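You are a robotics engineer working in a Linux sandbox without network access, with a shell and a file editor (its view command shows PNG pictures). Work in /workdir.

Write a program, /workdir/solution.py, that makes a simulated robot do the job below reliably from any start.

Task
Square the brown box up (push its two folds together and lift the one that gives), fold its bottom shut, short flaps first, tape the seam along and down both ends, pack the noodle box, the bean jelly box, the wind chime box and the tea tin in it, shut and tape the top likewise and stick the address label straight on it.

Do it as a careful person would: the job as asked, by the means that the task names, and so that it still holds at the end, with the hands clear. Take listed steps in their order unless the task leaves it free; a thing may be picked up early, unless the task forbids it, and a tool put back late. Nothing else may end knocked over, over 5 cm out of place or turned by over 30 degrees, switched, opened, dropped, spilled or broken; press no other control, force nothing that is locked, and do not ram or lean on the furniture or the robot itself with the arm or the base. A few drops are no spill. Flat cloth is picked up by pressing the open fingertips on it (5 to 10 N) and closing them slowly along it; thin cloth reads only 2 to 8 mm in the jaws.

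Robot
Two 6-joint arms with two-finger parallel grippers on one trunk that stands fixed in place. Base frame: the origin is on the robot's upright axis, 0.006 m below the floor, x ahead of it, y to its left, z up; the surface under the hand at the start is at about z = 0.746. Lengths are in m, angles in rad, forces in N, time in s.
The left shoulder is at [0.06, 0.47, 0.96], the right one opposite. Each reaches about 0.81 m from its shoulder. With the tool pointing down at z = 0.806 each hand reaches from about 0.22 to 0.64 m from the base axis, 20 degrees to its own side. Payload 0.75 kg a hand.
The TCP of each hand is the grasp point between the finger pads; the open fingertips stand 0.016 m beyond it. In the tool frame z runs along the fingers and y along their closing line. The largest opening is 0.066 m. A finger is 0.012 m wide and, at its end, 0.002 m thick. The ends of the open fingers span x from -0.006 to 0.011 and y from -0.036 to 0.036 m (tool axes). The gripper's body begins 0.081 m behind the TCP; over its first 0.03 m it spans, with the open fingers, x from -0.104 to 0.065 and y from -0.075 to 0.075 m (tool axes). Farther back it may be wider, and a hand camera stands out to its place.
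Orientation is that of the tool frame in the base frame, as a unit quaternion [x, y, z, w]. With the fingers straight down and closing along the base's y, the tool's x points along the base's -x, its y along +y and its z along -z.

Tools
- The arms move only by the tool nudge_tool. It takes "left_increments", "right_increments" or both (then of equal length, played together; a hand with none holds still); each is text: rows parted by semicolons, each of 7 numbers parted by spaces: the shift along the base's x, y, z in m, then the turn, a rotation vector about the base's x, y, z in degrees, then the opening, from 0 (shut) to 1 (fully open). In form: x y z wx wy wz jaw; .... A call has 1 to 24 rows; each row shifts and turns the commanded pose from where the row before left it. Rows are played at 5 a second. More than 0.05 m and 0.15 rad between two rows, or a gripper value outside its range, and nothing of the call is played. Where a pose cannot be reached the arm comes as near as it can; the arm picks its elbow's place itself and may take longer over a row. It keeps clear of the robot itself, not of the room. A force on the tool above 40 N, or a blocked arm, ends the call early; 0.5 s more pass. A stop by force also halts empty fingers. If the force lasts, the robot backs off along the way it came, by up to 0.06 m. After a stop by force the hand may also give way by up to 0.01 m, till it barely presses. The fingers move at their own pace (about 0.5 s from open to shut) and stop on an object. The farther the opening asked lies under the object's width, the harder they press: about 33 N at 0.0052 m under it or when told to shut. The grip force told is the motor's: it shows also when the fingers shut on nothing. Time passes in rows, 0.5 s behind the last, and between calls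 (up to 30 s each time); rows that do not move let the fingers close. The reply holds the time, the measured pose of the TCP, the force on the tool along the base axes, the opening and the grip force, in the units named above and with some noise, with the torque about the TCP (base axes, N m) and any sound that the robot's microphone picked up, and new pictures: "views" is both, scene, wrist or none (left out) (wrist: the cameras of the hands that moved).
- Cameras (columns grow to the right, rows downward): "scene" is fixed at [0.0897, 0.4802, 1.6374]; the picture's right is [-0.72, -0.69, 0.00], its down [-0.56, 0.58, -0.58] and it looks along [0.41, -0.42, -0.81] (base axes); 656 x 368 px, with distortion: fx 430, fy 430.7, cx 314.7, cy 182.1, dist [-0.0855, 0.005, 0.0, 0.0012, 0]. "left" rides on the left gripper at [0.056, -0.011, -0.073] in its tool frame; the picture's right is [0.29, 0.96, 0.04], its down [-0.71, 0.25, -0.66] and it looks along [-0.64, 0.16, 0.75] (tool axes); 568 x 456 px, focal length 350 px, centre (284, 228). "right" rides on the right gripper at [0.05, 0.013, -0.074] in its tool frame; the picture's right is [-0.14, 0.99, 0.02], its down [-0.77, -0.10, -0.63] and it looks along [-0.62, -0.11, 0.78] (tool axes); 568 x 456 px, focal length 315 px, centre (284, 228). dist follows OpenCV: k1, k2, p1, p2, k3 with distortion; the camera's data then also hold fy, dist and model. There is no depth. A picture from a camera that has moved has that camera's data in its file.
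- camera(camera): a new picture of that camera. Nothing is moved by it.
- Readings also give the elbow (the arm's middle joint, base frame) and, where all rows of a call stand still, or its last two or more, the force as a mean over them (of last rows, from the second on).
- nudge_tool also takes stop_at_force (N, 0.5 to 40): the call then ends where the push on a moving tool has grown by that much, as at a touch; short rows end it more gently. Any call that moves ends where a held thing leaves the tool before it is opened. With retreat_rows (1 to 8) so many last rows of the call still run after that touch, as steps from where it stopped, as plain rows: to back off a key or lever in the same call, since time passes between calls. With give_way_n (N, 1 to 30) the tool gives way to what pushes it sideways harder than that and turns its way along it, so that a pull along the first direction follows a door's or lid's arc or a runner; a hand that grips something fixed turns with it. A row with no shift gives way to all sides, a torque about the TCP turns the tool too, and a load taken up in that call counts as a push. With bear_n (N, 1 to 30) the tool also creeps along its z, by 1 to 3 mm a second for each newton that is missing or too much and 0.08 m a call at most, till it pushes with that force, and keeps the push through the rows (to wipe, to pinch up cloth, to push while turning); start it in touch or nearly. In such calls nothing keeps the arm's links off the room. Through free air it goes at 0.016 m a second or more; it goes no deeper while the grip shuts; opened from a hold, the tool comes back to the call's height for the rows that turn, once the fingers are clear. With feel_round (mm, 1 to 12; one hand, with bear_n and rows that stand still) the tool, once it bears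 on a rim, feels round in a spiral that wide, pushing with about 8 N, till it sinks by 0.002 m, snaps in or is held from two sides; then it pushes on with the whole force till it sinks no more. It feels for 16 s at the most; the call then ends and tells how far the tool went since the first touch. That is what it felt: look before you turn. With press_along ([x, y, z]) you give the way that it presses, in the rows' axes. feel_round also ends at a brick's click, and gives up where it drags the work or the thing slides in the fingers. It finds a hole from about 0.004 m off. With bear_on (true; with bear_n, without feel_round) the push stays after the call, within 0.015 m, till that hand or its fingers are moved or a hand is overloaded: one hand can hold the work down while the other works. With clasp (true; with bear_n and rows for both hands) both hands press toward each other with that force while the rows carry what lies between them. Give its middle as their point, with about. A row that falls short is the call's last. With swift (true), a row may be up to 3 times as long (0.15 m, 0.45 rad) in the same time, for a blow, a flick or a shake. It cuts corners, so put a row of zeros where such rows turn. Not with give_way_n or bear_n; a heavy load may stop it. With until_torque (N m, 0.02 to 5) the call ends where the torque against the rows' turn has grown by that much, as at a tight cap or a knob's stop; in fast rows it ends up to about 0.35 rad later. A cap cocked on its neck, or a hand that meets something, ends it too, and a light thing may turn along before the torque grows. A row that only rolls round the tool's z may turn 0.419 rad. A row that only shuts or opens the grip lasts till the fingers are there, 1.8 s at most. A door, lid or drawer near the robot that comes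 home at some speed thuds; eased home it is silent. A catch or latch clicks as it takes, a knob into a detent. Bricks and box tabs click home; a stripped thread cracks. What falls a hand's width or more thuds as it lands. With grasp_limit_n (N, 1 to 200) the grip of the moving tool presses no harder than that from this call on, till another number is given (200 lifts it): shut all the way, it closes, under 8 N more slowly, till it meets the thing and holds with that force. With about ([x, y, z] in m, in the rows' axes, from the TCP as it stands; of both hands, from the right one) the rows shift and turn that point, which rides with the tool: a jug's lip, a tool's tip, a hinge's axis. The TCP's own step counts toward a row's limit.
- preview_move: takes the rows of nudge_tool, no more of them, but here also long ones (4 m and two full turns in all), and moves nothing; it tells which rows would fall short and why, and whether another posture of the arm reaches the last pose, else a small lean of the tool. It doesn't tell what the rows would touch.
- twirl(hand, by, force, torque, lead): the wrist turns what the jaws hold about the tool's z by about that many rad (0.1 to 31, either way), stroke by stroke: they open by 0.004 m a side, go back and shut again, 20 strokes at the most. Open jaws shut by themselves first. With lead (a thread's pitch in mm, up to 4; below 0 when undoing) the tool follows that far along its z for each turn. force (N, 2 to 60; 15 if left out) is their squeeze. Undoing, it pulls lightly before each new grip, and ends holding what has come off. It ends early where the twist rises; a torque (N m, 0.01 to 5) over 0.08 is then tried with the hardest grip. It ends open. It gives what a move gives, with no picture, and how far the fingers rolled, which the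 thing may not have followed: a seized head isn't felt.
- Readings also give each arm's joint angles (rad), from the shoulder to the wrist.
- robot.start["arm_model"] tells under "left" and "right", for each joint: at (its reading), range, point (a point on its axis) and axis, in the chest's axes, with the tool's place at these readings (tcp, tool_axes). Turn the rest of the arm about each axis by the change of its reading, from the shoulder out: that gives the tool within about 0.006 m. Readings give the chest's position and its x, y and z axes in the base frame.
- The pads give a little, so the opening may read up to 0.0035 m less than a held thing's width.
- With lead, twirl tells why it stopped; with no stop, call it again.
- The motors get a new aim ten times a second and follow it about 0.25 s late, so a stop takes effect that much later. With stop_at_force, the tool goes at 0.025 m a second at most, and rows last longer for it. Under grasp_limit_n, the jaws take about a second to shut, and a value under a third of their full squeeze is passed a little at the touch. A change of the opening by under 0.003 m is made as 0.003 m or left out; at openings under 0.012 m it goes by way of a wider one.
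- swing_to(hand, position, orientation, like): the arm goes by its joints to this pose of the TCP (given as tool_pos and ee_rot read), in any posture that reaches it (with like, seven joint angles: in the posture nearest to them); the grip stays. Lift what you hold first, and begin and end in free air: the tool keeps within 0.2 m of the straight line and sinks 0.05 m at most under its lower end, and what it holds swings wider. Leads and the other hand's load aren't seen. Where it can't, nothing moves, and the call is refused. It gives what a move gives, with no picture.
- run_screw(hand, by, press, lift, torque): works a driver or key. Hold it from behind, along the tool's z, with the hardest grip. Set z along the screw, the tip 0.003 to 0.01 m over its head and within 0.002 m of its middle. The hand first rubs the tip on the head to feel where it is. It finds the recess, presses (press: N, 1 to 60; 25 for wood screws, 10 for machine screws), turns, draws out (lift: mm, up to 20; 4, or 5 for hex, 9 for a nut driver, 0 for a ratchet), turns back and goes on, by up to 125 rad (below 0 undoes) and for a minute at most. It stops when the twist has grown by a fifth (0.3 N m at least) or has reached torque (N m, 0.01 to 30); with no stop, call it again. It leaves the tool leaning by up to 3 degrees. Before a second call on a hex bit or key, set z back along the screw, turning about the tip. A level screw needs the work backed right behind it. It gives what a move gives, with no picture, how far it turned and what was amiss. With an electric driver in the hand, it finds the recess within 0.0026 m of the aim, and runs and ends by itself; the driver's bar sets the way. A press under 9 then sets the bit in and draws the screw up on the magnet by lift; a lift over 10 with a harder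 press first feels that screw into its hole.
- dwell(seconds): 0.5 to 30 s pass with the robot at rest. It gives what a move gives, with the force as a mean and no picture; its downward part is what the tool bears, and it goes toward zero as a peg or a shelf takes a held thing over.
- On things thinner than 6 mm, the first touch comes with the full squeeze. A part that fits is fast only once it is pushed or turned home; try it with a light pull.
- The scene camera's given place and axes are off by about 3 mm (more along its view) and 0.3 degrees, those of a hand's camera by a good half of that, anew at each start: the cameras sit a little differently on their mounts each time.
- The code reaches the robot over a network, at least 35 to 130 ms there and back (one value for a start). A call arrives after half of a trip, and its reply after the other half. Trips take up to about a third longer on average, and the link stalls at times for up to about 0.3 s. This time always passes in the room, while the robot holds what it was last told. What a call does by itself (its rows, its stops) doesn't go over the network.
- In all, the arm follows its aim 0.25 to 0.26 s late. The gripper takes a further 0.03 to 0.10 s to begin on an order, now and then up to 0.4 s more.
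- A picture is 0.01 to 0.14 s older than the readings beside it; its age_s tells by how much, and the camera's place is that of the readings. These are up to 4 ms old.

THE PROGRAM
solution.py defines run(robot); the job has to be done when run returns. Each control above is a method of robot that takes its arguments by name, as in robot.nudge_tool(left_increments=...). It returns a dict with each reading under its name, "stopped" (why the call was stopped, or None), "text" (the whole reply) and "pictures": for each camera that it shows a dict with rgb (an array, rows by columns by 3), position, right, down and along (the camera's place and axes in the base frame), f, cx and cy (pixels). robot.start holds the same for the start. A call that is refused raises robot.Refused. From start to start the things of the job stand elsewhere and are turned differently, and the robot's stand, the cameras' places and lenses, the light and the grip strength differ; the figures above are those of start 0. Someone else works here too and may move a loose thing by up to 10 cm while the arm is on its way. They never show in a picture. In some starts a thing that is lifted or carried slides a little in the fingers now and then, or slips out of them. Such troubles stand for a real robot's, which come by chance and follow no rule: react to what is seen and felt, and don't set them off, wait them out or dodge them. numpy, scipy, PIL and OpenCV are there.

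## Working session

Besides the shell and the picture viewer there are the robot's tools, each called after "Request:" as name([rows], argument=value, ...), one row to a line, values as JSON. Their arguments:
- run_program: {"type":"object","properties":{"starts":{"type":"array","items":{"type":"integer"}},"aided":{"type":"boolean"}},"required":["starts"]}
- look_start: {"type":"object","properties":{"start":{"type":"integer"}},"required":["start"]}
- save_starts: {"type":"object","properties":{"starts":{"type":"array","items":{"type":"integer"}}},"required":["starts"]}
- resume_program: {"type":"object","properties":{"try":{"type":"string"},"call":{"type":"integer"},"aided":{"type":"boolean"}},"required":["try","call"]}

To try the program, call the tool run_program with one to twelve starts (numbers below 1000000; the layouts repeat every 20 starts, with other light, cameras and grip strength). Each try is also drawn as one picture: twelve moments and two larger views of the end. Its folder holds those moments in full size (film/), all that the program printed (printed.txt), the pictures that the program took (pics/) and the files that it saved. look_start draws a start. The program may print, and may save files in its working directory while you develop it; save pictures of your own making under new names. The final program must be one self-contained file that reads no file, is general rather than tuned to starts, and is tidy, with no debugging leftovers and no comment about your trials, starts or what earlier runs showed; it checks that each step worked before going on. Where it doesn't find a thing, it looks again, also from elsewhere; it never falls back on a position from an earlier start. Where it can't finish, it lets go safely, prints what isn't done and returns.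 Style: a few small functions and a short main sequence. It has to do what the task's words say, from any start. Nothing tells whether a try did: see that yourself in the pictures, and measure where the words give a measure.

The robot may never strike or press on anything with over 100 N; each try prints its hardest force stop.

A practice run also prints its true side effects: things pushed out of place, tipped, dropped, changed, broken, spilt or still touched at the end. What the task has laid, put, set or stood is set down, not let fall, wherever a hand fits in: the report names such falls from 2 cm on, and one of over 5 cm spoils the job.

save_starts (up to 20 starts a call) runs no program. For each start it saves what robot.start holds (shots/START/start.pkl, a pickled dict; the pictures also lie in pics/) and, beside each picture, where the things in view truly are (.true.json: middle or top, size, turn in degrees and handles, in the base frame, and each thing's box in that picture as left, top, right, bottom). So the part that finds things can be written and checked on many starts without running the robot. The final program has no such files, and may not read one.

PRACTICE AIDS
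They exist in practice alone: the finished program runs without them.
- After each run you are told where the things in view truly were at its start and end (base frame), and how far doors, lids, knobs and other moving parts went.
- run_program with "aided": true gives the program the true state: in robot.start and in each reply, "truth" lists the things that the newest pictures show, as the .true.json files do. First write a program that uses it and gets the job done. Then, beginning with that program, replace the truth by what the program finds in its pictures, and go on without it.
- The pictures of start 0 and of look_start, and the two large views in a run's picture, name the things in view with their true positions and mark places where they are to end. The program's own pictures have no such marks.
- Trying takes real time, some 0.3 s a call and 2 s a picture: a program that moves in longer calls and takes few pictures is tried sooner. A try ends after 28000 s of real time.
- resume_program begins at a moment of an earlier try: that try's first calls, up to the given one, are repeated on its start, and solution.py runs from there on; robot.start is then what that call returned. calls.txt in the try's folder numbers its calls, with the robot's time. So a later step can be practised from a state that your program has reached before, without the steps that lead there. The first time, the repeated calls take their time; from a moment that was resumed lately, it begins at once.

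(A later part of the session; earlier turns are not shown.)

```bash
cd /workdir && cat src/g_box.py
```

```text
# ---------------------------------------------------------------- squaring, turning and folding the box

ASTRIDE = 0.046  # the opening of a hand that holds both long flaps down
KEPT = 0.55  # the share of a bend that a crease keeps


def left_fold(bench):
    """The frame on the table under the left fold of the lying box, with x toward the right fold."""
    x, y, _ = apply(bench.box.wall(3), (0, -HALF[0], 0))
    return level(x, y, bench.table[2, 3], yaw_of(bench.box.T))


def to_right_fold(corner):
    return 2 * vec(HALF[0] + HALF[1] * cos(corner), 0, HALF[1] * sin(corner))


def tube(ground, corner):
    """The box as it lies with its left fold on that frame."""
    x, y, _ = apply(ground, to_right_fold(corner) / 2)
    return lying_carton(x, y, ground[2, 3], yaw_of(ground), corner)


def find_tube(bench, ground, corner):
    bench.box = tube(ground, corner)
    return bench.find_box(corner=15).corner


def squaring_place(bench):
    """Make room for bending the box square, and tell where its left fold is to lie for that."""
    places = [level(bench.work_spot[0], y, bench.table[2, 3], ACROSS) for y in np.linspace(0.1, 0, 11)]
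    place = max(places, key=lambda T: clearance(span(T, (-0.16, -0.06, 0), (0.36, 0.06, 0.03)).skin, bench.loose(TIN), 0.01))
    make_room(bench, np.vstack([block.skin for block in tube(place, 28).blocks()]))
    return place


def push_folds(bench, aim_up):
    """Push the right fold toward the left one, behind which the left hand stands, and lift it.

    The box gives only to a push right on the creases, so the hands first feel for the table. aim_up shifts the right hand's push.
    """
    def on_fold(arm, rise, force, out=0, up=0, *, opening, along, first_lean, back):
        leans, ups = ((first_lean, first_lean, 14, 30, 15), (aim_up, 0.006, *[0.012] * 3)) if arm is bench.right else \
            ((18, 18, 25, 35, 45), (-0.002, -0.002, 0, 0.008, 0.011))
        lean, higher = (np.interp(rise, (0, 4, 17, 35, 80), values) for values in (leans, ups))
        across = to_right_fold(flat + rise)
        point = across * (arm is bench.right) + (arm.sign * (out - 0.001), along, felt[arm] + higher + up)
        tool = tip_at(slid(rise) @ shift(point) @ turn(X, 0 if opening else back), (0, 0, 0),
                      (-arm.sign * sin(lean), 0, -cos(lean)), -arm.sign * Y)
        return arm.pressing(tool @ shift(0.005, 0, 0), -force * arm.sign * slid(rise)[:3, :3] @ unit(across))

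    def slid(rise):
        """The box is slid to its place as it opens."""
        return blend(ground, place, ramp(rise, 24, 80 - flat))

    def beside(up):
        return Each((0, 0, 0, up), (0, 0, 0.019, up - 0.008))

    def length():
        return apart(bench.left.at @ TIP, bench.right.at @ TIP)[0]

    place, felt = squaring_place(bench), dict.fromkeys(bench.arms, 0)
    ground, flat = left_fold(bench) @ shift(-0.009, 0, 0), max(bench.box.corner, 2)
    approach = [beside(ABOVE), beside(0.036)]
    squeeze = [Each((0, 0), (0, 0, 0.019)), Each((0, 0), (0, 1)), (0, 6), (4, 9), *[(4, 22)] * 5, (17, 11)]
    lift = [(rise, max(11 - rise / 8, 3)) for rise in np.linspace(24, 80 - flat, 9)]
    leave = [(80 - flat, 0, out, up) for out, up in ((0.02, 0.005), (0.04, 0.04), (0.04, ABOVE))]
    advance = prepare(bench, dict.fromkeys(bench.arms, on_fold), approach + squeeze + lift + leave, opening=[0.04, 0],
                      along=(0, -0.015, 0.015), first_lean=(8, 0), back=(0, 15, 30, 45))
    advance(approach)
    felt.update({arm: feel_table(bench, arm) - ground[2, 3] for arm in bench.arms})
    advance(squeeze[:3], 0.03)
    first_length = length()
    advance(squeeze[3:], 0.03)
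    print("gives", first_length - length())
    if not 0.0065 < first_length - length() < 0.025:
        advance([(17, 0, 0.02, 0.02), (17, 0, 0.02, ABOVE)], 0.04)
        return find_tube(bench, ground, flat)
    advance(lift, 0.05)
    bench.wait(8)
    advance(leave, 0.04)
    return find_tube(bench, slid(80), 40)


def overbend(bench):
    """Take the right fold between the fingertips and bring it well past square, since the card springs back."""
    def as_stop(arm, corner, out, force, away, opening, back):
        lean = min(corner, 114)
        slope, up = (np.interp(lean, (50, 85, 114), values) for values in ((58, 46, 26), (0.008, 0.016, 0.05)))
        wall = ground @ shift(0, 0, CARD) @ turn(Y, -lean)
        point = pose(apply(wall, (up, 0, CARD + 0.001)), ground[:3, :3]) @ turn(X, back)
        tool = tip_at(point, (0, 0, 0), (cos(slope), 0, -sin(slope)), -Z) @ shift(0, 0, -out - 0.7 * away)
        return arm.pressing(raised(tool, away), -wall[:3, 2] * 4 * force * ramp(corner, first, 85))

    def on_fold(arm, corner, out, force, away, opening, back):
        slope = np.interp(corner, (40, 90, 170), (52, 45, 85))
        upper_tip = to_right_fold(corner) + (-np.interp(corner, (45, 85), (0.04, inset)), 0, 2 * CARD)
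        tool = tip_at(ground, upper_tip, (-cos(slope), 0, -sin(slope)), Z) @ shift(0, -width(corner, away) / 2, -out)
        push = -vec(np.interp(corner, (30, 80, 110, 125), (1, 6, 6, 2)), 0, np.interp(corner, (50, 85, 112, 128), (0, 6, 14, 9)))
        return arm.pressing(tool, ground[:3, :3] @ push * force)

    def width(corner, away):
        """Once the left hand is away, only the upper finger bears on the box."""
        return 0.06 if away > 0.1 else 2 * (inset * sin(max(corner, 90) / 2) + CARD * cos(max(corner, 90) / 2))

    ground, first, inset = left_fold(bench), bench.box.corner, 0.026
    approach = [(first, 0.06, 0, 0.1), (first, 0.02, 0, 0), (first, 0, 0, 0)]
    bend = [(corner, 0, 1, 0) for corner in np.linspace(first, 114, 8)[1:]]
    press = [(corner, 0, 1, 0.15) for corner in (114, 122, 128, 134)]
    unbend = [(corner, 0, 0.2, 0.15) for corner in np.linspace(134, 87, 5)] + [(90, 0.05, 0, 0.15)]
    advance = prepare(bench, {bench.left: as_stop, bench.right: on_fold}, approach + bend + press + unbend, opening=[0], back=(0, 12, 24))
    bench.grip([bench.right], width(first, 0) + 0.012)
    advance(approach, 0.05)
    for stage in bend:
        bench.right.opening = width(*stage[::3])
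        with suppress(Missed):  # the fold may leave the fingertips
            advance([stage], 0.06)
    bench.grip([bench.right], width(*press[0][::3]))
    advance(press, 0.06)
    bench.wait(14)
    advance(unbend, 0.06)
    return find_tube(bench, ground, 85)


def square_up(bench):
    if bench.box.corner < 20 and not any(push_folds(bench, aim_up) > 20 for aim_up in (-0.001, 0.001, -0.002, 0.002, 0, 0.003)):
        raise Trouble("the box does not open")
    if bench.box.corner < 83 and not any(overbend(bench) > 83 for _ in range(3)):
        raise Trouble("the box does not come square")


def on_work_spot(bench, yaw):
    return bench.box.at(level(*bench.work_spot, 0, yaw)).resting(bench.table[2, 3])


def under_way(bench, last, lift):
    """The box on its way to being like the given one."""
    box = bench.box
    return [Carton(blend(box.T, last.T, t), box.corner, box.upper + t * (last.upper - box.upper),
                   box.lower).resting(bench.table[2, 3] + lift) for t in np.linspace(0, 1, 8)]


def roll_box(bench, last):
    """Lift the box by its ends and roll its near side up. The fingertips hold only while they stand square to the card."""
    def on_end(arm, carton, gap, up, opening, slant):
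        point = arm.sign * (END + 0.001 + gap) * X + upward * (0, 0.035, 0.036 - 0.028 * sin(slant))
        back = upward * (0, sin(slant), cos(slant))
        tool = tip_at(carton.T, point, -arm.sign * X - 0.09 * back, np.cross(arm.sign * X, back))
        return raised(tool, up) if gap else arm.pressing(tool, -9 * arm.sign * carton.T[:3, 0])

    first = bench.box
    if first.T[2, :3] @ last.T[2, :3] > 0.9:
        return
    upward = np.round(first.T[2, :3] + last.T[2, :3])
    stages = [(first, 0.03, 0.07), (first, 0.018, 0), *[(first, 0, 0)] * 3, *((box, 0, 0) for box in under_way(bench, last, 0.024)),
              (last, 0, 0), (last, 0, 0), (last, 0.012, 0), (last, 0.025, 0.09)]
    advance = prepare(bench, dict.fromkeys(bench.arms, on_end), stages, opening=[0.056], slant=(0, 25, 50, 75))
    bench.box = last
    advance(stages)
    bench.find_box(corner=3, flaps=3)


def take_by_flaps(bench, flaps, last, lift=0.0):
    """Pinch a flap with each hand named, and bring the box and these flaps to where they are in the given box."""
    def on_edge(arm, box, out, opening, lean, along, spin):
        point = (CARD / 2, along, FLAP - 0.022 + out)
        return tip_at(box.hinge(flaps[arm]), point, (0, -arm.sign * sin(lean), -cos(lean)), spin * X)

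    first = bench.box
    rested = Carton(last.T, last.corner, first.upper + KEPT * (last.upper - first.upper), last.lower)
    carry = [(box, 0) for box in under_way(bench, last, lift) + [last]]
    advance = prepare(bench, dict.fromkeys(flaps, on_edge), [(first, 0.045)] + carry + [(rested, 0.045)], opening=[0.04],
                      lean=(40, 50, 30, 60), along=(0, 0.03, -0.03), spin=(1, -1))
    bench.box = rested
    advance([(first, 0)], 0.04)
    bench.grip(flaps, 0)
    advance(carry, 0.06)
    bench.wait(6)
    advance([(rested, 0)], 0.06)
    bench.grip(flaps, 0.03)
    advance([(rested, 0.045)], 0.05)
    bench.find_box(corner=2, flaps=6)


def swivel(bench):
    """Turn the shut box on the table, with the open fingers astride two opposite corners."""
    def on_corner(arm, box, gap, up, opening, lean, back):
        corner = box.T @ level(arm.sign * END, -arm.sign * SIDE, TOP - 0.026 + up, 45 + 90 * arm.sign)
        return tip_at(corner @ shift(0.027 - gap, 0, 0) @ turn(X, -arm.sign * back), (0, 0, 0), (sin(lean), 0, -cos(lean)), Y)

    first, last = bench.box, on_work_spot(bench, ACROSS + 5)
    stages = [(first, 0.02, 0.07), (first, 0.014, 0), *((box, 0, 0) for box in under_way(bench, last, 0)), (last, 0.014, 0), (last, 0.02, 0.07)]
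    prepare(bench, dict.fromkeys(bench.arms, on_corner), stages, opening=[OPEN], lean=(25, 35), back=(0, 12, 24))(stages)
    bench.box = last
    bench.find_box()


def stand_up(bench):
    roll_box(bench, on_work_spot(bench, ACROSS))


def turn_aslant(bench):
    take_by_flaps(bench, {bench.right: 3}, on_work_spot(bench, ASLANT))


def lay_on_side(bench):
    """Roll the box onto its side. From here on its open end counts as the upper one."""
    x, y = bench.work_spot
    roll_box(bench, bench.box.at(level(x + 0.04, y, 0, ACROSS) @ turn(X, -90)).resting(bench.table[2, 3]))
    bench.box = Carton(bench.box.T @ turn(X, 180), 180 - bench.box.corner, lower=bench.box.upper)


def set_upright(bench):
    """Roll the box onto its shut end by its short flaps, and bend these outward."""
    upright = on_work_spot(bench, ACROSS)
    upright.upper[SHORT] = -70
    take_by_flaps(bench, {bench.left: 2, bench.right: 0}, upright, 0.015)


def flap_point(angle, face, depth, off):
    """Where the fingertips are when they push a flap in to that angle, in the frame of the rim under it.

    They lie so deep behind the flap's edge: along the flap, or along their own face where that leans farther in.
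    """
    lean = max(angle, face)
    return (FLAP * vec(-sin(angle), 0, cos(angle)) - depth * vec(-sin(lean), 0, cos(lean))
            + (CARD + off) * vec(cos(lean), 0, sin(lean)))


def on_flap(arm, tool, wall, angle, force):
    """The aim for a hand that is to hold a flap at that angle against its spring."""
    return arm.pressing(tool, -force * wall[:3, :3] @ vec(cos(angle), 0, sin(angle)))


def by_the_edge(wall, arm, angle, off, opening):
    """The pose of a hand that presses a flap in, at first with the fingers' underside on its edge."""
    lean, depth = (np.interp(angle, (0, 30, 60, 85, 108, 135, 160), values)
                   for values in ((110, 102, 90, 72, 48, 26, 18), (-0.022, -0.02, -0.018, -0.012, 0.022, 0.033, 0.038)))
    tool = tip_at(wall, flap_point(angle, (166.5 - lean) * (depth < 0), depth, off + 0.004), (-sin(lean), 0, -cos(lean)), -Y)
    return on_flap(arm, tool, wall, max(angle, 56), 0 if off else 6)


def from_behind(wall, arm, angle, off, deeper=0.0, *, opening):
    """The pose of a hand that stands behind a flap, pushes it in with both fingers and meanwhile slides aside."""
    lean = np.interp(angle, (-40, 0, 53, 130, 160), (20, 38, 35, 25, 18))
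    point = flap_point(angle, 20 - lean, np.interp(angle, (90, 150), (0.024, 0.036)) + deeper, off + 0.002)
    tool = tip_at(wall, point + 0.055 * ramp(angle, 30, 66) * Y, (-sin(lean), 0, -cos(lean)), -Y)
    return on_flap(arm, tool, wall, angle, 0 if off else 4)


def from_beside(wall, arm, angle, off, deeper=0.0, *, opening, lean=33, more_lean=0, spin=1, roll=32, last_roll=0, narrower=0.0,
                along=(0.012, 0.012)):
    """The pose of a hand that leans along a flap, has it between the fingers and draws it in with the hinder one."""
    roll = np.interp(angle, (-40, 0, 55, 90), (last_roll, roll, roll, last_roll))
    lean += more_lean * ramp(angle, 70, 90)
    finger = wall @ shift(flap_point(angle, -roll, 0.023 + deeper, off + 0.002) + np.interp(angle, (40, 80), along) * Y) @ turn(Y, roll)
    tool = tip_at(finger, ((narrower - opening) / 2, 0, 0), (0, -sin(lean), -cos(lean)), spin * np.sign(lean) * X)
    return on_flap(arm, tool, wall, angle, 0 if off else 6)


def sweep(first, last, off=0.0):
    return [(angle, off) for angle in np.linspace(first, last, int(abs(last - first) / 12) + 2)]


def by_turns(last):
    """Stages for folding two upright flaps against each other.

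    Pushed at the same time, only the weaker one would fold, and the light box slide away. So at first each hand
    in turn waits near its crease, where its flap does not give.
    """
    folding = [(-8, 0.004, -0.005), (8, 0, -0.005), (26, 0, -0.005), (44, 0, -0.005), (16, 0.004, -0.005)]
    upright = [(0, 0.004, 0.018), *[(6, 0, 0.018)] * 3, (0, 0.004, 0.018)]
    leaning = [(16, 0.006, 0.036), *[(30, 0, 0.036)] * 3, (16, 0.006, 0.036)]
    return [*map(Each, upright + folding, folding + leaning), (16, 0.003)] + sweep(24, last)


def fold_short_flaps(bench):
    """Bend the short flaps of the empty box so far in that they stay level.

    They are pressed from above, which holds the box on the table. Pushed from the ends, it would shear.
    """
    for last in (148, 153, 158):
        hands = {arm: partial(by_the_edge, bench.box.rim(k)) for arm, k in zip(bench.arms, (2, 0))}
        first = max(bench.box.upper[SHORT].min() - 10, 0)
        advance = prepare(bench, hands, [(first, 0.03)] + sweep(first, last), opening=[OPEN])
        advance([(first, 0.004)] + sweep(first, last), 0.05)
        bench.wait(9)
        advance(sweep(last, 90, 0.001) + [(90, 0.06)])
        bench.box.upper[SHORT] = 90
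        if bench.find_box(corner=3, flaps=8).upper[SHORT].min() > 75:
            return
    raise Trouble("the short flaps do not stay down")


def on_long_flaps(bench):
    return {bench.left: partial(from_beside, bench.box.rim(1), more_lean=12),
            bench.right: partial(from_behind, bench.box.rim(3))}


def fold_long_flaps(bench):
    """Fold both long flaps together, and leave the left hand astride the seam."""
    hands = on_long_flaps(bench)
    advance = prepare(bench, hands, [(0, 0.012)] + by_turns(90), opening=[ASTRIDE])
    advance(by_turns(90))
    hold_seam(bench)


def hold_seam(bench):
    """Let the left hand, which has come to stand astride the seam, take over both long flaps."""
    hold_down(bench, on_long_flaps(bench)[bench.left](bench.left, 90, 1e-6, opening=ASTRIDE))
    bench.box.corner, bench.box.upper[:] = 91, 90
    bench.go(bench.right, raised(bench.right.aim @ shift(0, 0, -0.04), 0.02))
    bench.find_box(corner=2, flaps=3)


def hold_down(bench, T):
    """Bear on the shut flaps with the left hand, which should meet them at T."""
    arm = bench.left
    bench.go(arm, arm.pressing(T, -13 * Z), speed=0.04)
    arm.busy = True
    print("hold", (inv(bench.box.T) @ arm.at @ TIP - inv(bench.box.T) @ T @ TIP)[:3, 3])
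    if abs((arm.at @ TIP - T @ TIP)[2, 3]) > 0.009:
        raise Trouble("the flaps do not lie level")


def spread_flaps(bench):
    """Bend the long flaps outward, to make room for the hands."""
    hands = {arm: partial(from_beside, bench.box.rim(k) @ level(CARD, 0, 0, 180), along=(0, 0)) for arm, k in zip(bench.arms, LONG)}
    advance = prepare(bench, hands, [(0, 0.012)] + by_turns(90), opening=[ASTRIDE], lean=(-25, -15, -35), roll=(0, -10, 10))
    advance(by_turns(90))
    bench.wait(8)
    advance(sweep(90, 35, 0.001))
    bench.box.upper[LONG] = -90 * KEPT
    if bench.find_box(flaps=8).upper.max() > -20:
        raise Trouble("the flaps do not stay open")


def places_in_box(bench, thing):
    """The flat boxes go one on the other at the near side, and the small things beside them.

    A thing comes down on one edge, a little tilted, which gives the hand more room or more reach.
    """
    def move(hold, half_turn):
        return (bench.box.T @ level(x, y, floor + thing.size[1] / 2 * sin(abs(tilt)), yaw) @ turn(X, -tilt)
                @ turn(Z, half_turn) @ shift(thing.kind.hold(thing.size)))

    side, noodles, pile = bench.nearest_arm(thing.T).sign, bench.things[NOODLES], level(0.004, -0.025, 0, 0)
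    if bench.box.holds(noodles):
        pile = inv(bench.box.T) @ noodles.T
    beside, on_pile = (pile[1, 3] + noodles.size[1] / 2 + HALF[1]) / 2, (*pile[:2, 3], wrap(yaw_of(pile), 180))
    x, y, yaw, tilt = {NOODLES: (*on_pile, 12), JELLY: (*on_pile, 8), CHIME: (side * 0.033, beside, 90, 3 - 3 * side),
                       TIN: (side * 0.052, beside, 90, 3 - 3 * side)}[thing.kind]
    floor = -HINGE[0] + noodles.size[2] * (thing.kind is JELLY)
    return [partial(move, half_turn=half_turn) for half_turn in (0, 180)]


def lay_out_goods(bench):
    """While the box is still flat, move the goods that could hardly be got at once it stands open."""
    flat = bench.box
    for kind in GOODS:
        bench.box = opened_box(bench)
        _, plan = way_to_move(bench, bench.things[kind], places_in_box(bench, bench.things[kind]))
        bench.box = flat
        if plan.cost > 1.3 or on_spot(bench, bench.things[kind]) > 0:
            again(bench, set_aside, kind)


def pack(bench, kind):
    for last in (False, True):
        thing = bench.find(kind)
        arm, plan = way_to_move(bench, thing, places_in_box(bench, thing))
        if plan.cost < 1.6 or last:
            break
        set_aside(bench, kind)
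    transfer(bench, kind, arm, plan)
    view = bench.look(arm, bench.things[kind].T[:3, 3], 0, 62, 0.33)
    bench.things[kind], share = bench.refine(bench.things[kind], [view], 0.001)
    if not bench.find_box(flaps=3).holds(bench.things[kind]) or share < 0.25:
        found, share = bench.locate(kind, bench.scan())
        if share > 0.5 and not bench.box.holds(found):
            bench.things[kind] = found
            raise Missed(f"the {kind.name} is not in the box")


def span_short_flaps(bench):
    """Fold the short flaps of the full box, and leave the left hand spanning the gap between them."""
    box, left, right = bench.box, bench.left, bench.right
    hands = {left: partial(from_beside, box.rim(2), lean=-20, spin=-1, last_roll=18, along=(-0.012, -0.045)),
             right: partial(from_beside, box.rim(0), lean=-30, roll=10, last_roll=5, narrower=OPEN - 0.04, along=(0.012, -0.008))}
    first = box.upper[SHORT].mean()
    advance = prepare(bench, hands, [(first, 0.02)] + sweep(first - 8, 99), opening=[OPEN])
    bench.grip([right], 0.04)
    advance(sweep(first - 8, 99))
    bench.wait(5)
    spanning = shift(0.041 * box.T[:3, 0]) @ hands[left](left, 99, 1e-6, opening=OPEN)
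    bench.go(left, left.pressing(spanning, -3 * Z), left.pressing(raised(spanning, -0.012), -9 * Z), speed=0.04)
    left.busy, box.upper[SHORT] = True, 90
    bench.go(right, raised(right.aim @ shift(0, 0, -0.05), 0.03), speed=0.06)


def shut_top(bench):
    """Fold the short flaps, then one long flap after the other; one hand always holds the box down."""
    box, left, right = bench.box, bench.left, bench.right
    if box.upper[LONG].max() < 10:
        span_short_flaps(bench)
    for arm, k in ((right, 3), (left, 1)):
        stages = sweep(box.upper[k] - 8, 90)
        prepare(bench, {arm: on_long_flaps(bench)[arm]}, [(box.upper[k], 0.015)] + stages, opening=[ASTRIDE])(stages)
        box.upper[k] = 90
        if arm is right:
            bench.go(right, right.pressing(right.aim, -9 * Z), speed=0.04)
        if arm is right and left.busy:
            bench.go(left, raised(left.aim, 0.04), raised(left.aim, 0.05) @ shift(0, 0, -0.05), speed=0.06)
    hold_seam(bench)
```

```bash
cd /workdir && cat src/a_geom.py src/b_arm.py
```

```text
"""Makes up a shipping box with two arms, packs it, tapes it shut and labels it.

Poses are 4 x 4 matrices in the robot's base frame. Lengths are in m, joint angles in rad and
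all other angles in degrees.
"""
import itertools
import re
from collections import namedtuple
from contextlib import suppress
from functools import cached_property, lru_cache, partial

import cv2
import numpy as np
from scipy.optimize import differential_evolution, least_squares
from scipy.sparse.csgraph import dijkstra
from scipy.spatial.transform import Rotation


class Trouble(Exception):
    """A step did not work."""


class OutOfReach(Trouble):
    """An arm fell short of a pose."""


class Blocked(Trouble):
    """An arm was stopped on its way."""


class Missed(Trouble):
    """A thing was not where the hand went for it, or did not stay in the fingers."""


# ---------------------------------------------------------------- geometry

X, Y, Z = np.eye(3)
BASE = np.eye(4)
CUBE = np.array(list(itertools.product((-0.5, 0.5), repeat=3)))
DRUM = np.array([(np.cos(a) / 2, np.sin(a) / 2, z) for z in (-0.5, 0.5) for a in np.arange(24) * np.pi / 12])


def vec(*values):
    return np.array(values, float)


def norm(v):
    return float(np.linalg.norm(v))


def unit(v):
    return np.asarray(v, float) / norm(v)


def sin(degrees):
    return np.sin(np.radians(degrees))


def cos(degrees):
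    return np.cos(np.radians(degrees))


def wrap(degrees, period=360):
    return (degrees + period / 2) % period - period / 2


def rot(rotation_vector):
    return cv2.Rodrigues(np.asarray(rotation_vector, float))[0]


def rotvec(T):
    return Rotation.from_matrix(T[:3, :3]).as_rotvec()


def pose(p, R=BASE[:3, :3]):
    T = np.eye(4)
    T[:3, :3], T[:3, 3] = R, p
    return T


def shift(*p):
    return pose(np.ravel(p))


def turn(axis, degrees):
    return pose(0, rot(axis * np.radians(degrees)))


def level(x, y, z, yaw):
    """The pose of a thing that lies level."""
    return shift(x, y, z) @ turn(Z, yaw)


def yaw_of(T):
    return float(np.degrees(np.arctan2(T[1, 0], T[0, 0])))


def inv(T):
    return pose(-T[:3, :3].T @ T[:3, 3], T[:3, :3].T)


def apply(T, points):
    return np.asarray(points, float) @ T[:3, :3].T + T[:3, 3]


def pointing(p, z, y):
    """The pose at p with its z axis along z and its y axis as near to y as can be."""
    z = unit(z)
    x = unit(np.cross(y, z))
    return pose(p, np.column_stack([x, np.cross(z, x), z]))


def blend(A, B, t):
    return pose(A[:3, 3] * (1 - t) + B[:3, 3] * t, rot(rotvec(B @ inv(A)) * t) @ A[:3, :3])


def apart(A, B):
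    """Distance and angle (rad) between two poses."""
    return vec(norm(A[:3, 3] - B[:3, 3]), np.arccos(np.clip((np.sum(A[:3, :3] * B[:3, :3]) - 1) / 2, -1, 1)))


def densely(way):
    """The poses of a way, and more between them."""
    return [blend(A, B, t) for A, B in zip(way, way[1:])
            for t in np.linspace(0, 1, int(apart(A, B)[0] / 0.035) + 1, endpoint=False)] + [way[-1]]


class Block(namedtuple("Block", "T size shape", defaults=[CUBE])):
    """A cuboid or a cylinder, centred on its pose."""

    @property
    def corners(self):
        return apply(self.T, self.shape * self.size)

    @property
    def skin(self):
        return skin(self.corners) if len(self.shape) == len(CUBE) else self.corners

    def moved(self, T):
        return self._replace(T=T @ self.T)

    def gaps(self, points):
        """How far outside each of the points lies."""
        local = np.abs((points - self.T[:3, 3]) @ self.T[:3, :3]).T
        if len(self.shape) > len(CUBE):
            local[0], local[1] = np.hypot(local[0], local[1]), 0
        x, y, z = local - self.size[:, None] / 2
        return (np.sqrt(np.maximum(x, 0) ** 2 + np.maximum(y, 0) ** 2 + np.maximum(z, 0) ** 2)
                + np.minimum(np.maximum(np.maximum(x, y), z), 0))


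def span(T, low, high, shape=CUBE):
    """The block between two opposite corners that are given in the frame T."""
    return Block(T @ shift(np.add(low, high) / 2), np.abs(np.subtract(high, low)), shape)


def skin(corners, spacing=0.012):
    """Points all over the faces of a body with eight corners."""
    counts = [int(norm(corners[k] - corners[0]) / spacing) + 2 for k in (4, 2, 1)]
    grid = np.array(list(itertools.product(*(np.linspace(-1, 1, n) for n in counts))))
    grid = grid[np.abs(grid).max(1) > 0.999]
    return np.prod(0.5 + grid[:, None] * CUBE, axis=2) @ corners


def clearance(points, blocks, enough=0.03):
    """The least gap between the points and the blocks; a gap over `enough` counts as that."""
    middle = points.mean(0, keepdims=True)
    reach = np.sqrt(np.square(points - middle).sum(1).max()) + enough
    return min([enough] + [block.gaps(points).min() for block in blocks if block.gaps(middle) < reach])


# ---------------------------------------------------------------- arms

UPPER_ARM, FOREARM, HAND, CRANK = 0.3059, 0.300, 0.200, 0.1965
JOINT_LOW = vec(-1.0, -1.78, 0.06, -3.0, -1.8, -3.0)
JOINT_HIGH = vec(2.0, 1.19, 3.05, 3.0, 2.15, 3.0)
FRICTION = vec(0.0026, 0.009, 0.007, 0.002, 0.004, 0.003)  # how far a joint trails its command
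LOAD_FRICTION = vec(0, 0.44, 0, 0, 0, 0)  # and how much more, as a share of its sag
STIFFNESS = vec(110, 230, 700, 85, 140, 16)  # N m / rad
LEVER = vec(0.5, 0.5, 0.4, 0.2, 0.22, 0.12)  # about how far a joint moves the hand, m / rad
PARKED = vec(-0.1, -0.4, 1.8, 0, 1.6, 0)
OPEN = 0.066
TIP = shift(0.003, 0, 0.016)  # midway between the fingertips, in the tool frame

Plan = namedtuple("Plan", "cost q way opening choice")


def tip_at(T, p, z, y):
    """The tool pose with the fingertips at p, the fingers along z and closing along y, all in the frame T."""
    return T @ pointing(p, z, y) @ inv(TIP)


def finger_parts(opening):
    """The corners of the two fingers in the tool frame."""
    sections = [((-0.002, 0.008), (0.0, 0.002), 0.016), ((-0.03, 0.03), (0.005, 0.031), -0.054),
                ((-0.03, 0.03), (0.0, 0.031), -0.072)]
    return [np.array([(xs[i], side * (opening / 2 + ys[j]), z) for i in (0, 1) for j in (0, 1) for xs, ys, z in ends])
            for side in (-1, 1) for ends in zip(sections, sections[1:])]


PALM = [span(BASE, low, high).corners for low, high in (
    ((-0.02, -0.075, -0.096), (0.02, 0.075, -0.072)), ((-0.035, -0.04, -0.2), (0.035, 0.04, -0.096)),
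    ((0.02, -0.03, -0.11), (0.068, 0.03, -0.067)), ((-0.117, -0.027, -0.145), (-0.035, 0.027, -0.092)))]


@lru_cache(maxsize=None)
def hand_skin(opening):
    return np.vstack([skin(part, 0.011) for part in finger_parts(opening)] + [skin(part, 0.016) for part in PALM])


class Arm:
    """Kinematics and state of one arm. Joint angles are the true ones unless named otherwise."""

    def __init__(self, name, start):
        self.name = name
        self.sign = -1.0 if name == "left" else 1.0
        self.shoulder = np.add(start["chest position"], start["arm_model"][name]["point"][1])
        tool = pose(start[name + "_tool_pos"], Rotation.from_quat(start[name + "_ee_rot"]).as_matrix())
        self.camera = inv(tool) @ camera_pose(start["pictures"][name])
        self.mount_error = BASE
        self.offset = np.zeros(6)  # true joint angles less their readings
        self.opening, self.busy = OPEN, False  # it is busy while it holds the box down
        self.carry()
        self.read(start)
        self.lose_track()

    def read(self, reply):
        self.reading = np.delete(reply[self.name + "_joint angles"], 2)
        self.width, self.squeeze = reply[self.name + "_gripper_width"], reply[self.name + "_grasp_force"]

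    def lose_track(self):
        """Guess the commanded pose from the readings, till the next swing sets it anew."""
        self.lost = True
        self.trim = np.zeros(6)  # lasting difference between reading and command
        self.lead = np.zeros(6)  # how far the command runs ahead to overcome friction
        self.wanted = self.reading
        self.command = self.step_to(self.q)

    def carry(self, thing=None):
        """Note what the hand holds, given in the tool frame."""
        self.held, self.cargo, self.weight = (thing, thing.blocks(), thing.kind.weight) if thing else (None, [], 0.0)
        self.cargo_skin = [block.skin for block in self.cargo]

    @property
    def q(self):
        return self.reading + self.offset

    @property
    def goal(self):
        return self.wanted + self.offset

    @property
    def at(self):
        """Where the tool is."""
        return self.fk(self.q)

    @property
    def aim(self):
        """Where the tool was last sent."""
        return self.fk(self.goal)

    def links(self, q):
        """Elbow, wrist and tool pose."""
        base = rot(Z * self.sign * q[0])
        elbow = self.shoulder + base @ vec(np.sin(q[1] + CRANK), 0, np.cos(q[1] + CRANK)) * UPPER_ARM
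        fore = base @ rot(Y * (q[1] + q[2]))
        wrist = elbow + fore[:, 2] * FOREARM
        R = fore @ rot(Z * self.sign * q[3]) @ rot(Y * q[4]) @ rot(Z * self.sign * q[5])
        return elbow, wrist, pose(wrist + R[:, 2] * HAND, R)

    def fk(self, q):
        return self.links(q)[2]

    def postures(self, T):
        """All joint angles that put the tool at T."""
        w = T[:3, 3] - T[:3, 2] * HAND - self.shoulder
        d = norm(w)
        if not 0.19 < d < UPPER_ARM + FOREARM - 0.006:
            return []
        yaw, lean = np.arctan2(w[1], w[0]), np.arctan2(np.hypot(w[0], w[1]), w[2])
        upper = lean - np.arccos((UPPER_ARM ** 2 + d * d - FOREARM ** 2) / (2 * UPPER_ARM * d)) - CRANK
        fore = lean + np.arccos((FOREARM ** 2 + d * d - UPPER_ARM ** 2) / (2 * FOREARM * d))
        M = (rot(Z * yaw) @ rot(Y * fore)).T @ T[:3, :3]
        both = [vec(self.sign * yaw, upper, fore - upper, self.sign * np.arctan2(k * M[1, 2], k * M[0, 2]),
                    k * np.arccos(np.clip(M[2, 2], -1, 1)), self.sign * np.arctan2(k * M[2, 1], -k * M[2, 0]))
                for k in (1, -1)]
        return [q for q in both if np.all((JOINT_LOW < q - self.offset) & (q - self.offset < JOINT_HIGH))]

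    def ik(self, T, near):
        found = self.postures(T)
        if not found:
            raise Trouble(f"the {self.name} hand cannot reach {T[:3, 3].round(3)}")
        return min(found, key=lambda q: np.abs(q - near).sum())

    def strain(self, q):
        """How awkward a posture is: stretched, near a straight wrist, near a stop or with the elbow out. 1 is the most to use."""
        stretch = norm(self.links(q)[1] - self.shoulder) + 0.009 * self.weight
        to_stop = np.minimum(q - self.offset - JOINT_LOW, JOINT_HIGH - q + self.offset).min()
        elbow_out = -np.sin(q[1]) * np.sin(q[0]) * (self.sign < 0)
        return max((stretch - 0.5) / 0.075, (0.45 - abs(q[4] - self.offset[4])) / 0.25, (0.3 - to_stop) / 0.27, elbow_out / 0.2,
                   -q[1] / 0.7, 0)

    def give(self, q, force, point):
        """How far the joints give under a force at a point of the tool frame."""
        elbow, wrist, T = self.links(q)
        across = rot(Z * self.sign * q[0]) @ Y
        axes = [Z * self.sign, across, across, unit(wrist - elbow) * self.sign,
                T[:3, :3] @ rot(-Z * self.sign * q[5]) @ Y, T[:3, 2] * self.sign]
        levers = apply(T, point) - [self.shoulder, self.shoulder, elbow, wrist, wrist, wrist]
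        return np.sum(np.cross(levers, force) * axes, axis=1) / STIFFNESS

    def pressing(self, T, force, point=TIP[:3, 3]):
        """The pose to aim at so that the tool, held up at T, presses with that force, or as hard as the force limit allows."""
        outward = abs(force @ unit(T[:3, 3] - self.shoulder))  # this way the joints' friction counts toward the limit
        force = force / max((norm(force) + 0.7 * outward) / 33, 1)
        return next((self.fk(q + self.give(q, force, point)) for q in self.postures(T)), T)

    def sag(self, q):
        """How far the joints give under the weight of the arm and its cargo."""
        elbow, wrist, T = self.links(q)
        out = rot(Z * self.sign * q[0]) @ X
        hand, fore = T[:3, 3] - wrist, unit(wrist - elbow)
        pitch_axis = T[:3, :3] @ rot(-Z * self.sign * q[5]) @ Y
        a, b, c = (elbow - self.shoulder) @ out, (wrist - elbow) @ out, hand @ out
        own = vec(0, 0.065 * a + 0.012 * b + 0.016 * c + 0.0065, 0.008 * (b + c) + 0.0036,
                  -0.04 * self.sign * np.cross(fore, hand)[2], -0.017 * np.cross(pitch_axis, hand)[2], 0)
        return own + (self.give(q, -self.weight * Z, self.cargo[0].T[:3, 3]) if self.weight else 0)

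    def step_to(self, q):
        """Make q the goal and return the command that brings the arm there."""
        sag = self.sag(q)
        friction = FRICTION + LOAD_FRICTION * sag
        self.lead = np.clip(self.lead + 4 * (q - self.goal), -friction, friction)
        self.wanted = q - self.offset
        return self.fk(self.wanted + self.lead - sag - self.trim)

    def hand_points(self, T, opening):
        """Points on the hand and its cargo."""
        return apply(T, np.vstack([hand_skin(round(opening, 3))] + self.cargo_skin))

    def limbs(self, q):
        """Upper arm and forearm as blocks."""
        elbow, wrist, _ = self.links(q)
        across = rot(Z * self.sign * q[0]) @ Y
        return [Block(pointing((a + b) / 2, b - a, across), vec(thick, 0.09, 0.35))
                for a, b, thick in ((self.shoulder, elbow, 0.13), (elbow, wrist, 0.07))]

    def blocks(self, q):
        """The whole arm as an obstacle."""
        T = self.fk(q)
        hand = [span(T, part.min(0), part.max(0)) for part in finger_parts(self.opening) + PALM]
        return hand + self.limbs(q) + [block.moved(T) for block in self.cargo]

    def choose(self, way_of, blocks, touched=(), breaks=(), **ranges):
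        """The best of the ways way_of(**choice), for all choices from the ranges; early values are preferred.

        A way is a list of tool poses, with free travel at its breaks; one of the ranges is the opening. Only the ends of the fingers may come
        near the touched blocks. A cost over 1 tells that the way is too tight or too far off.
        """
        best = Plan(np.inf, None, [self.aim], self.opening, None)
        for ranks in sorted(itertools.product(*(range(len(values)) for values in ranges.values())), key=sum):
            if 0.02 * sum(ranks) > best.cost:
                break
            choice = {name: values[k] for (name, values), k in zip(ranges.items(), ranks)}
            way, points = way_of(**choice), hand_skin(round(choice["opening"], 3))
            parts = np.split(np.array(way), breaks)
            efforts = [self.effort(part) for part in parts]
            cost, q = max(effort for effort, _ in efforts) + 0.02 * sum(ranks), efforts[0][1]
            tight = 0.0
            for T in itertools.chain.from_iterable(map(densely, parts)):
                if cost + tight >= best.cost:
                    break
                room = min(clearance(self.hand_points(T, choice["opening"]), blocks),
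                           clearance(apply(T, points[points[:, 2] < -0.03]), touched))
                tight = max(tight, max(1.2 - room / 0.012, 0) ** 2)
            if cost + tight < best.cost:
                best = Plan(cost + tight, q, way, choice["opening"], choice)
        return best

    def follow(self, way, q):
        """The postures along a way that is begun in the posture q."""
        return list(itertools.accumulate(way[1:], lambda near, T: self.ik(T, near), initial=q))

    def effort(self, way):
        """How hard it is on the arm to follow a way, and the posture to begin it in."""
        options = [(np.inf, None)]
        for q in self.postures(way[0]):
            try:
                path = self.follow(way, q)
            except Trouble:
                continue
            flips = any(np.abs(b - a)[3:].max() > 1.2 + 1.5 * apart(A, B)[1]
                        for a, b, A, B in zip(path, path[1:], way, way[1:]))
            if not flips:
                options.append((0.7 * max(map(self.strain, path)) ** 3 + 0.08 * norm((q - self.goal) * LEVER), q))
        return min(options, key=lambda option: option[0])

    def exits(self, q):
        """Postures by which the hand may get from q out into free air."""
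        T = self.fk(q)
        out = unit((T[:3, 3] - self.shoulder) * (1, 1, 0))
        steps = [up * (Z - out * up) + aside * np.cross(Z, out) - back * T[:3, 2]
                 for back, aside, up in itertools.product((0, 0.05), (0, 0.05, -0.05), (0, 0.06, 0.14, 0.24))]
        near = [self.ik(shift(step) @ T, q) for step in steps[1:] if self.postures(shift(step) @ T)]
        high = [vec(pan, *lift, *q[3:]) for pan in (q[0], 0.15, 0.5) for lift in ((-0.1, 1.6), (-0.1, 1.2))]
        return [k for k in near + high if self.strain(k) <= max(1, self.strain(q))]

    def route(self, q, blocks):
        """The shortest chain of joint moves from the present goal to q that keeps clear of the blocks."""
        def room(k):
            forearm = self.limbs(k)[1].corners
            return min(clearance(self.hand_points(self.fk(k), max(self.opening, self.width)), blocks),
                       clearance(np.vstack(np.linspace(forearm[::2], forearm[1::2], 8)), blocks) + 0.01)

        def free(k):
            return room(k) > min(0.02, *(gap - 0.003 + 0.06 * norm((k - end) * LEVER) for end, gap in ends))

        @lru_cache(maxsize=None)
        def barred(a, b):
            between = np.linspace(nodes[a], nodes[b], int(lengths[a, b] / 0.014) + 2)
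            return not all(map(free, np.random.default_rng(0).permutation(between)))

        ends = [(k, room(k)) for k in (self.goal, q)]
        nodes = np.array([self.goal, q, *filter(free, self.exits(self.goal) + self.exits(q))])
        lengths = np.linalg.norm((nodes - nodes[:, None]) * LEVER, axis=2) + 0.01
        while (onward := dijkstra(lengths, indices=1, return_predecessors=True)[1])[0] >= 0:
            chain = [0]
            while chain[-1] != 1 and not barred(chain[-1], onward[chain[-1]]):
                chain.append(onward[chain[-1]])
            if chain[-1] == 1:
                return nodes[chain]
            lengths[onward[chain[-1]], chain[-1]] = np.inf
        raise Trouble(f"there is no clear way for the {self.name} arm")


def row_text(A, B, opening):
    return " ".join(f"{v:.6f}" for v in (*(B - A)[:3, 3], *np.degrees(rotvec(B @ inv(A))), min(opening / OPEN, 1)))


class Motion:
    """Moves both arms."""

    def __init__(self, robot):
        self.robot, self.heard = robot, []
        self.left, self.right = self.arms = Arm("left", robot.start), Arm("right", robot.start)

    def other(self, arm):
        return self.right if arm is self.left else self.left

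    def call(self, control, arms=(), **arguments):
        """Use one of the robot's controls, which moves the given arms."""
        try:
            reply = getattr(self.robot, control)(**arguments)
        except self.robot.Refused as refusal:
            raise Trouble(f"the robot refused a move: {refusal}")
        for arm in self.arms:
            arm.read(reply)
        self.heard += re.findall(r"\w+", "".join(re.findall(r"heard:(.*)", reply["text"])))
        if reply["stopped"] or "out of reach" in reply["text"] and "grasp_limit_n" not in arguments:
            for arm in arms:
                arm.lose_track()
            kind = Missed if "left the tool" in reply["text"] else OutOfReach if "out of reach" in reply["text"] else Blocked
            raise kind(f"a move was cut short: {reply['stopped'] or 'out of reach'}")
        return reply

    def wait(self, seconds):
        self.call("dwell", seconds=seconds)

    def swing(self, arm, q):
        """Go to q through free air; this also makes the commanded pose known."""
        arm.command, arm.lost = arm.step_to(q), False
        self.call("swing_to", [arm], hand=arm.name, position=arm.command[:3, 3].tolist(),
                  orientation=Rotation.from_matrix(arm.command[:3, :3]).as_quat().tolist(),
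                  like=np.insert(q - arm.offset, 2, 0).tolist())

    def play(self, paths, **options):
        """Follow joint paths, one for each arm that moves; the shorter path waits at its end."""
        rows = {arm: [] for arm in paths}
        for arm, path in paths.items():
            if arm.lost:
                self.swing(arm, path[0])
        for k in range(max(map(len, paths.values()))):
            targets = {arm: arm.step_to(path[min(k, len(path) - 1)]) for arm, path in paths.items()}
            parts = max(int(max(apart(arm.command, T) / (0.048, 0.145))) + 1 for arm, T in targets.items())
            for arm, T in targets.items():
                way = [blend(arm.command, T, part / parts) for part in range(parts + 1)]
                rows[arm] += [row_text(A, B, arm.opening) for A, B in zip(way, way[1:])]
                arm.command = T
        count = len(next(iter(rows.values())))
        for chunk in np.array_split(np.arange(count), (count + 23) // 24):
            texts = {arm.name + "_increments": ";".join(rows[arm][k] for k in chunk) for arm in paths}
            self.call("nudge_tool", paths, **texts, **options)

    def move(self, ways, speed=0.1):
        """Go along straight lines through the given poses, the arms keeping in step."""
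        paths = {arm: [arm.goal] for arm in ways}
        for targets in zip(*ways.values()):
            legs = {arm: (arm.fk(paths[arm][-1]), T) for arm, T in zip(ways, targets)}
            parts = max(int(max(apart(*leg) / (speed / 5, min(speed * 1.4, 0.13)))) + 1 for leg in legs.values())
            for (arm, leg), k in itertools.product(legs.items(), range(parts)):
                paths[arm].append(arm.ik(blend(*leg, (k + 1) / parts), paths[arm][-1]))
                if np.abs(paths[arm][-1] - paths[arm][-2]).max() > 0.7:
                    raise Trouble(f"the {arm.name} wrist would flip")
        self.play({arm: path[1:] for arm, path in paths.items()})

    def go(self, arm, *way, speed=0.1):
        self.move({arm: way}, speed)

    def travel(self, arm, q, blocks):
        """Go to the posture q by a clear route."""
        blocks = blocks + self.other(arm).blocks(self.other(arm).q)
        arm.trim = arm.trim / 2
        for last_try in (False, False, True):
            chain = arm.route(q, blocks)
            pace = np.maximum(LEVER / (0.025 if arm.cargo else 0.045), 1 / 0.16)
            path = [k for a, b in zip(chain, chain[1:]) for k in np.linspace(a, b, int(norm((b - a) * pace)) + 2)[1:]]
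            try:
                return self.play({arm: path})
            except Blocked:
                reached = np.argmin([norm((k - arm.q) * LEVER) for k in path])
                self.swing(arm, path[max(reached - 2, 0)])
                raise
            except OutOfReach:
                if last_try:
                    raise

    def settle(self, *arms):
        """In free air, take out what is left between goal and reading."""
        for _ in range(3):
            off = [arm for arm in arms if max(apart(arm.at, arm.aim) / (0.0025, 0.02)) > 1]
            if not off:
                return
            for arm in off:
                error = arm.q - arm.goal
                arm.trim = np.clip(arm.trim + 0.6 * error, -0.04, 0.04)
                arm.lead = arm.lead - 4 * error
            self.play({arm: [arm.goal] for arm in off})

    def grip(self, arms, opening, force=200):
        for arm in arms:
            arm.opening = opening
        self.play({arm: [arm.goal] * 2 for arm in arms}, grasp_limit_n=force)
```

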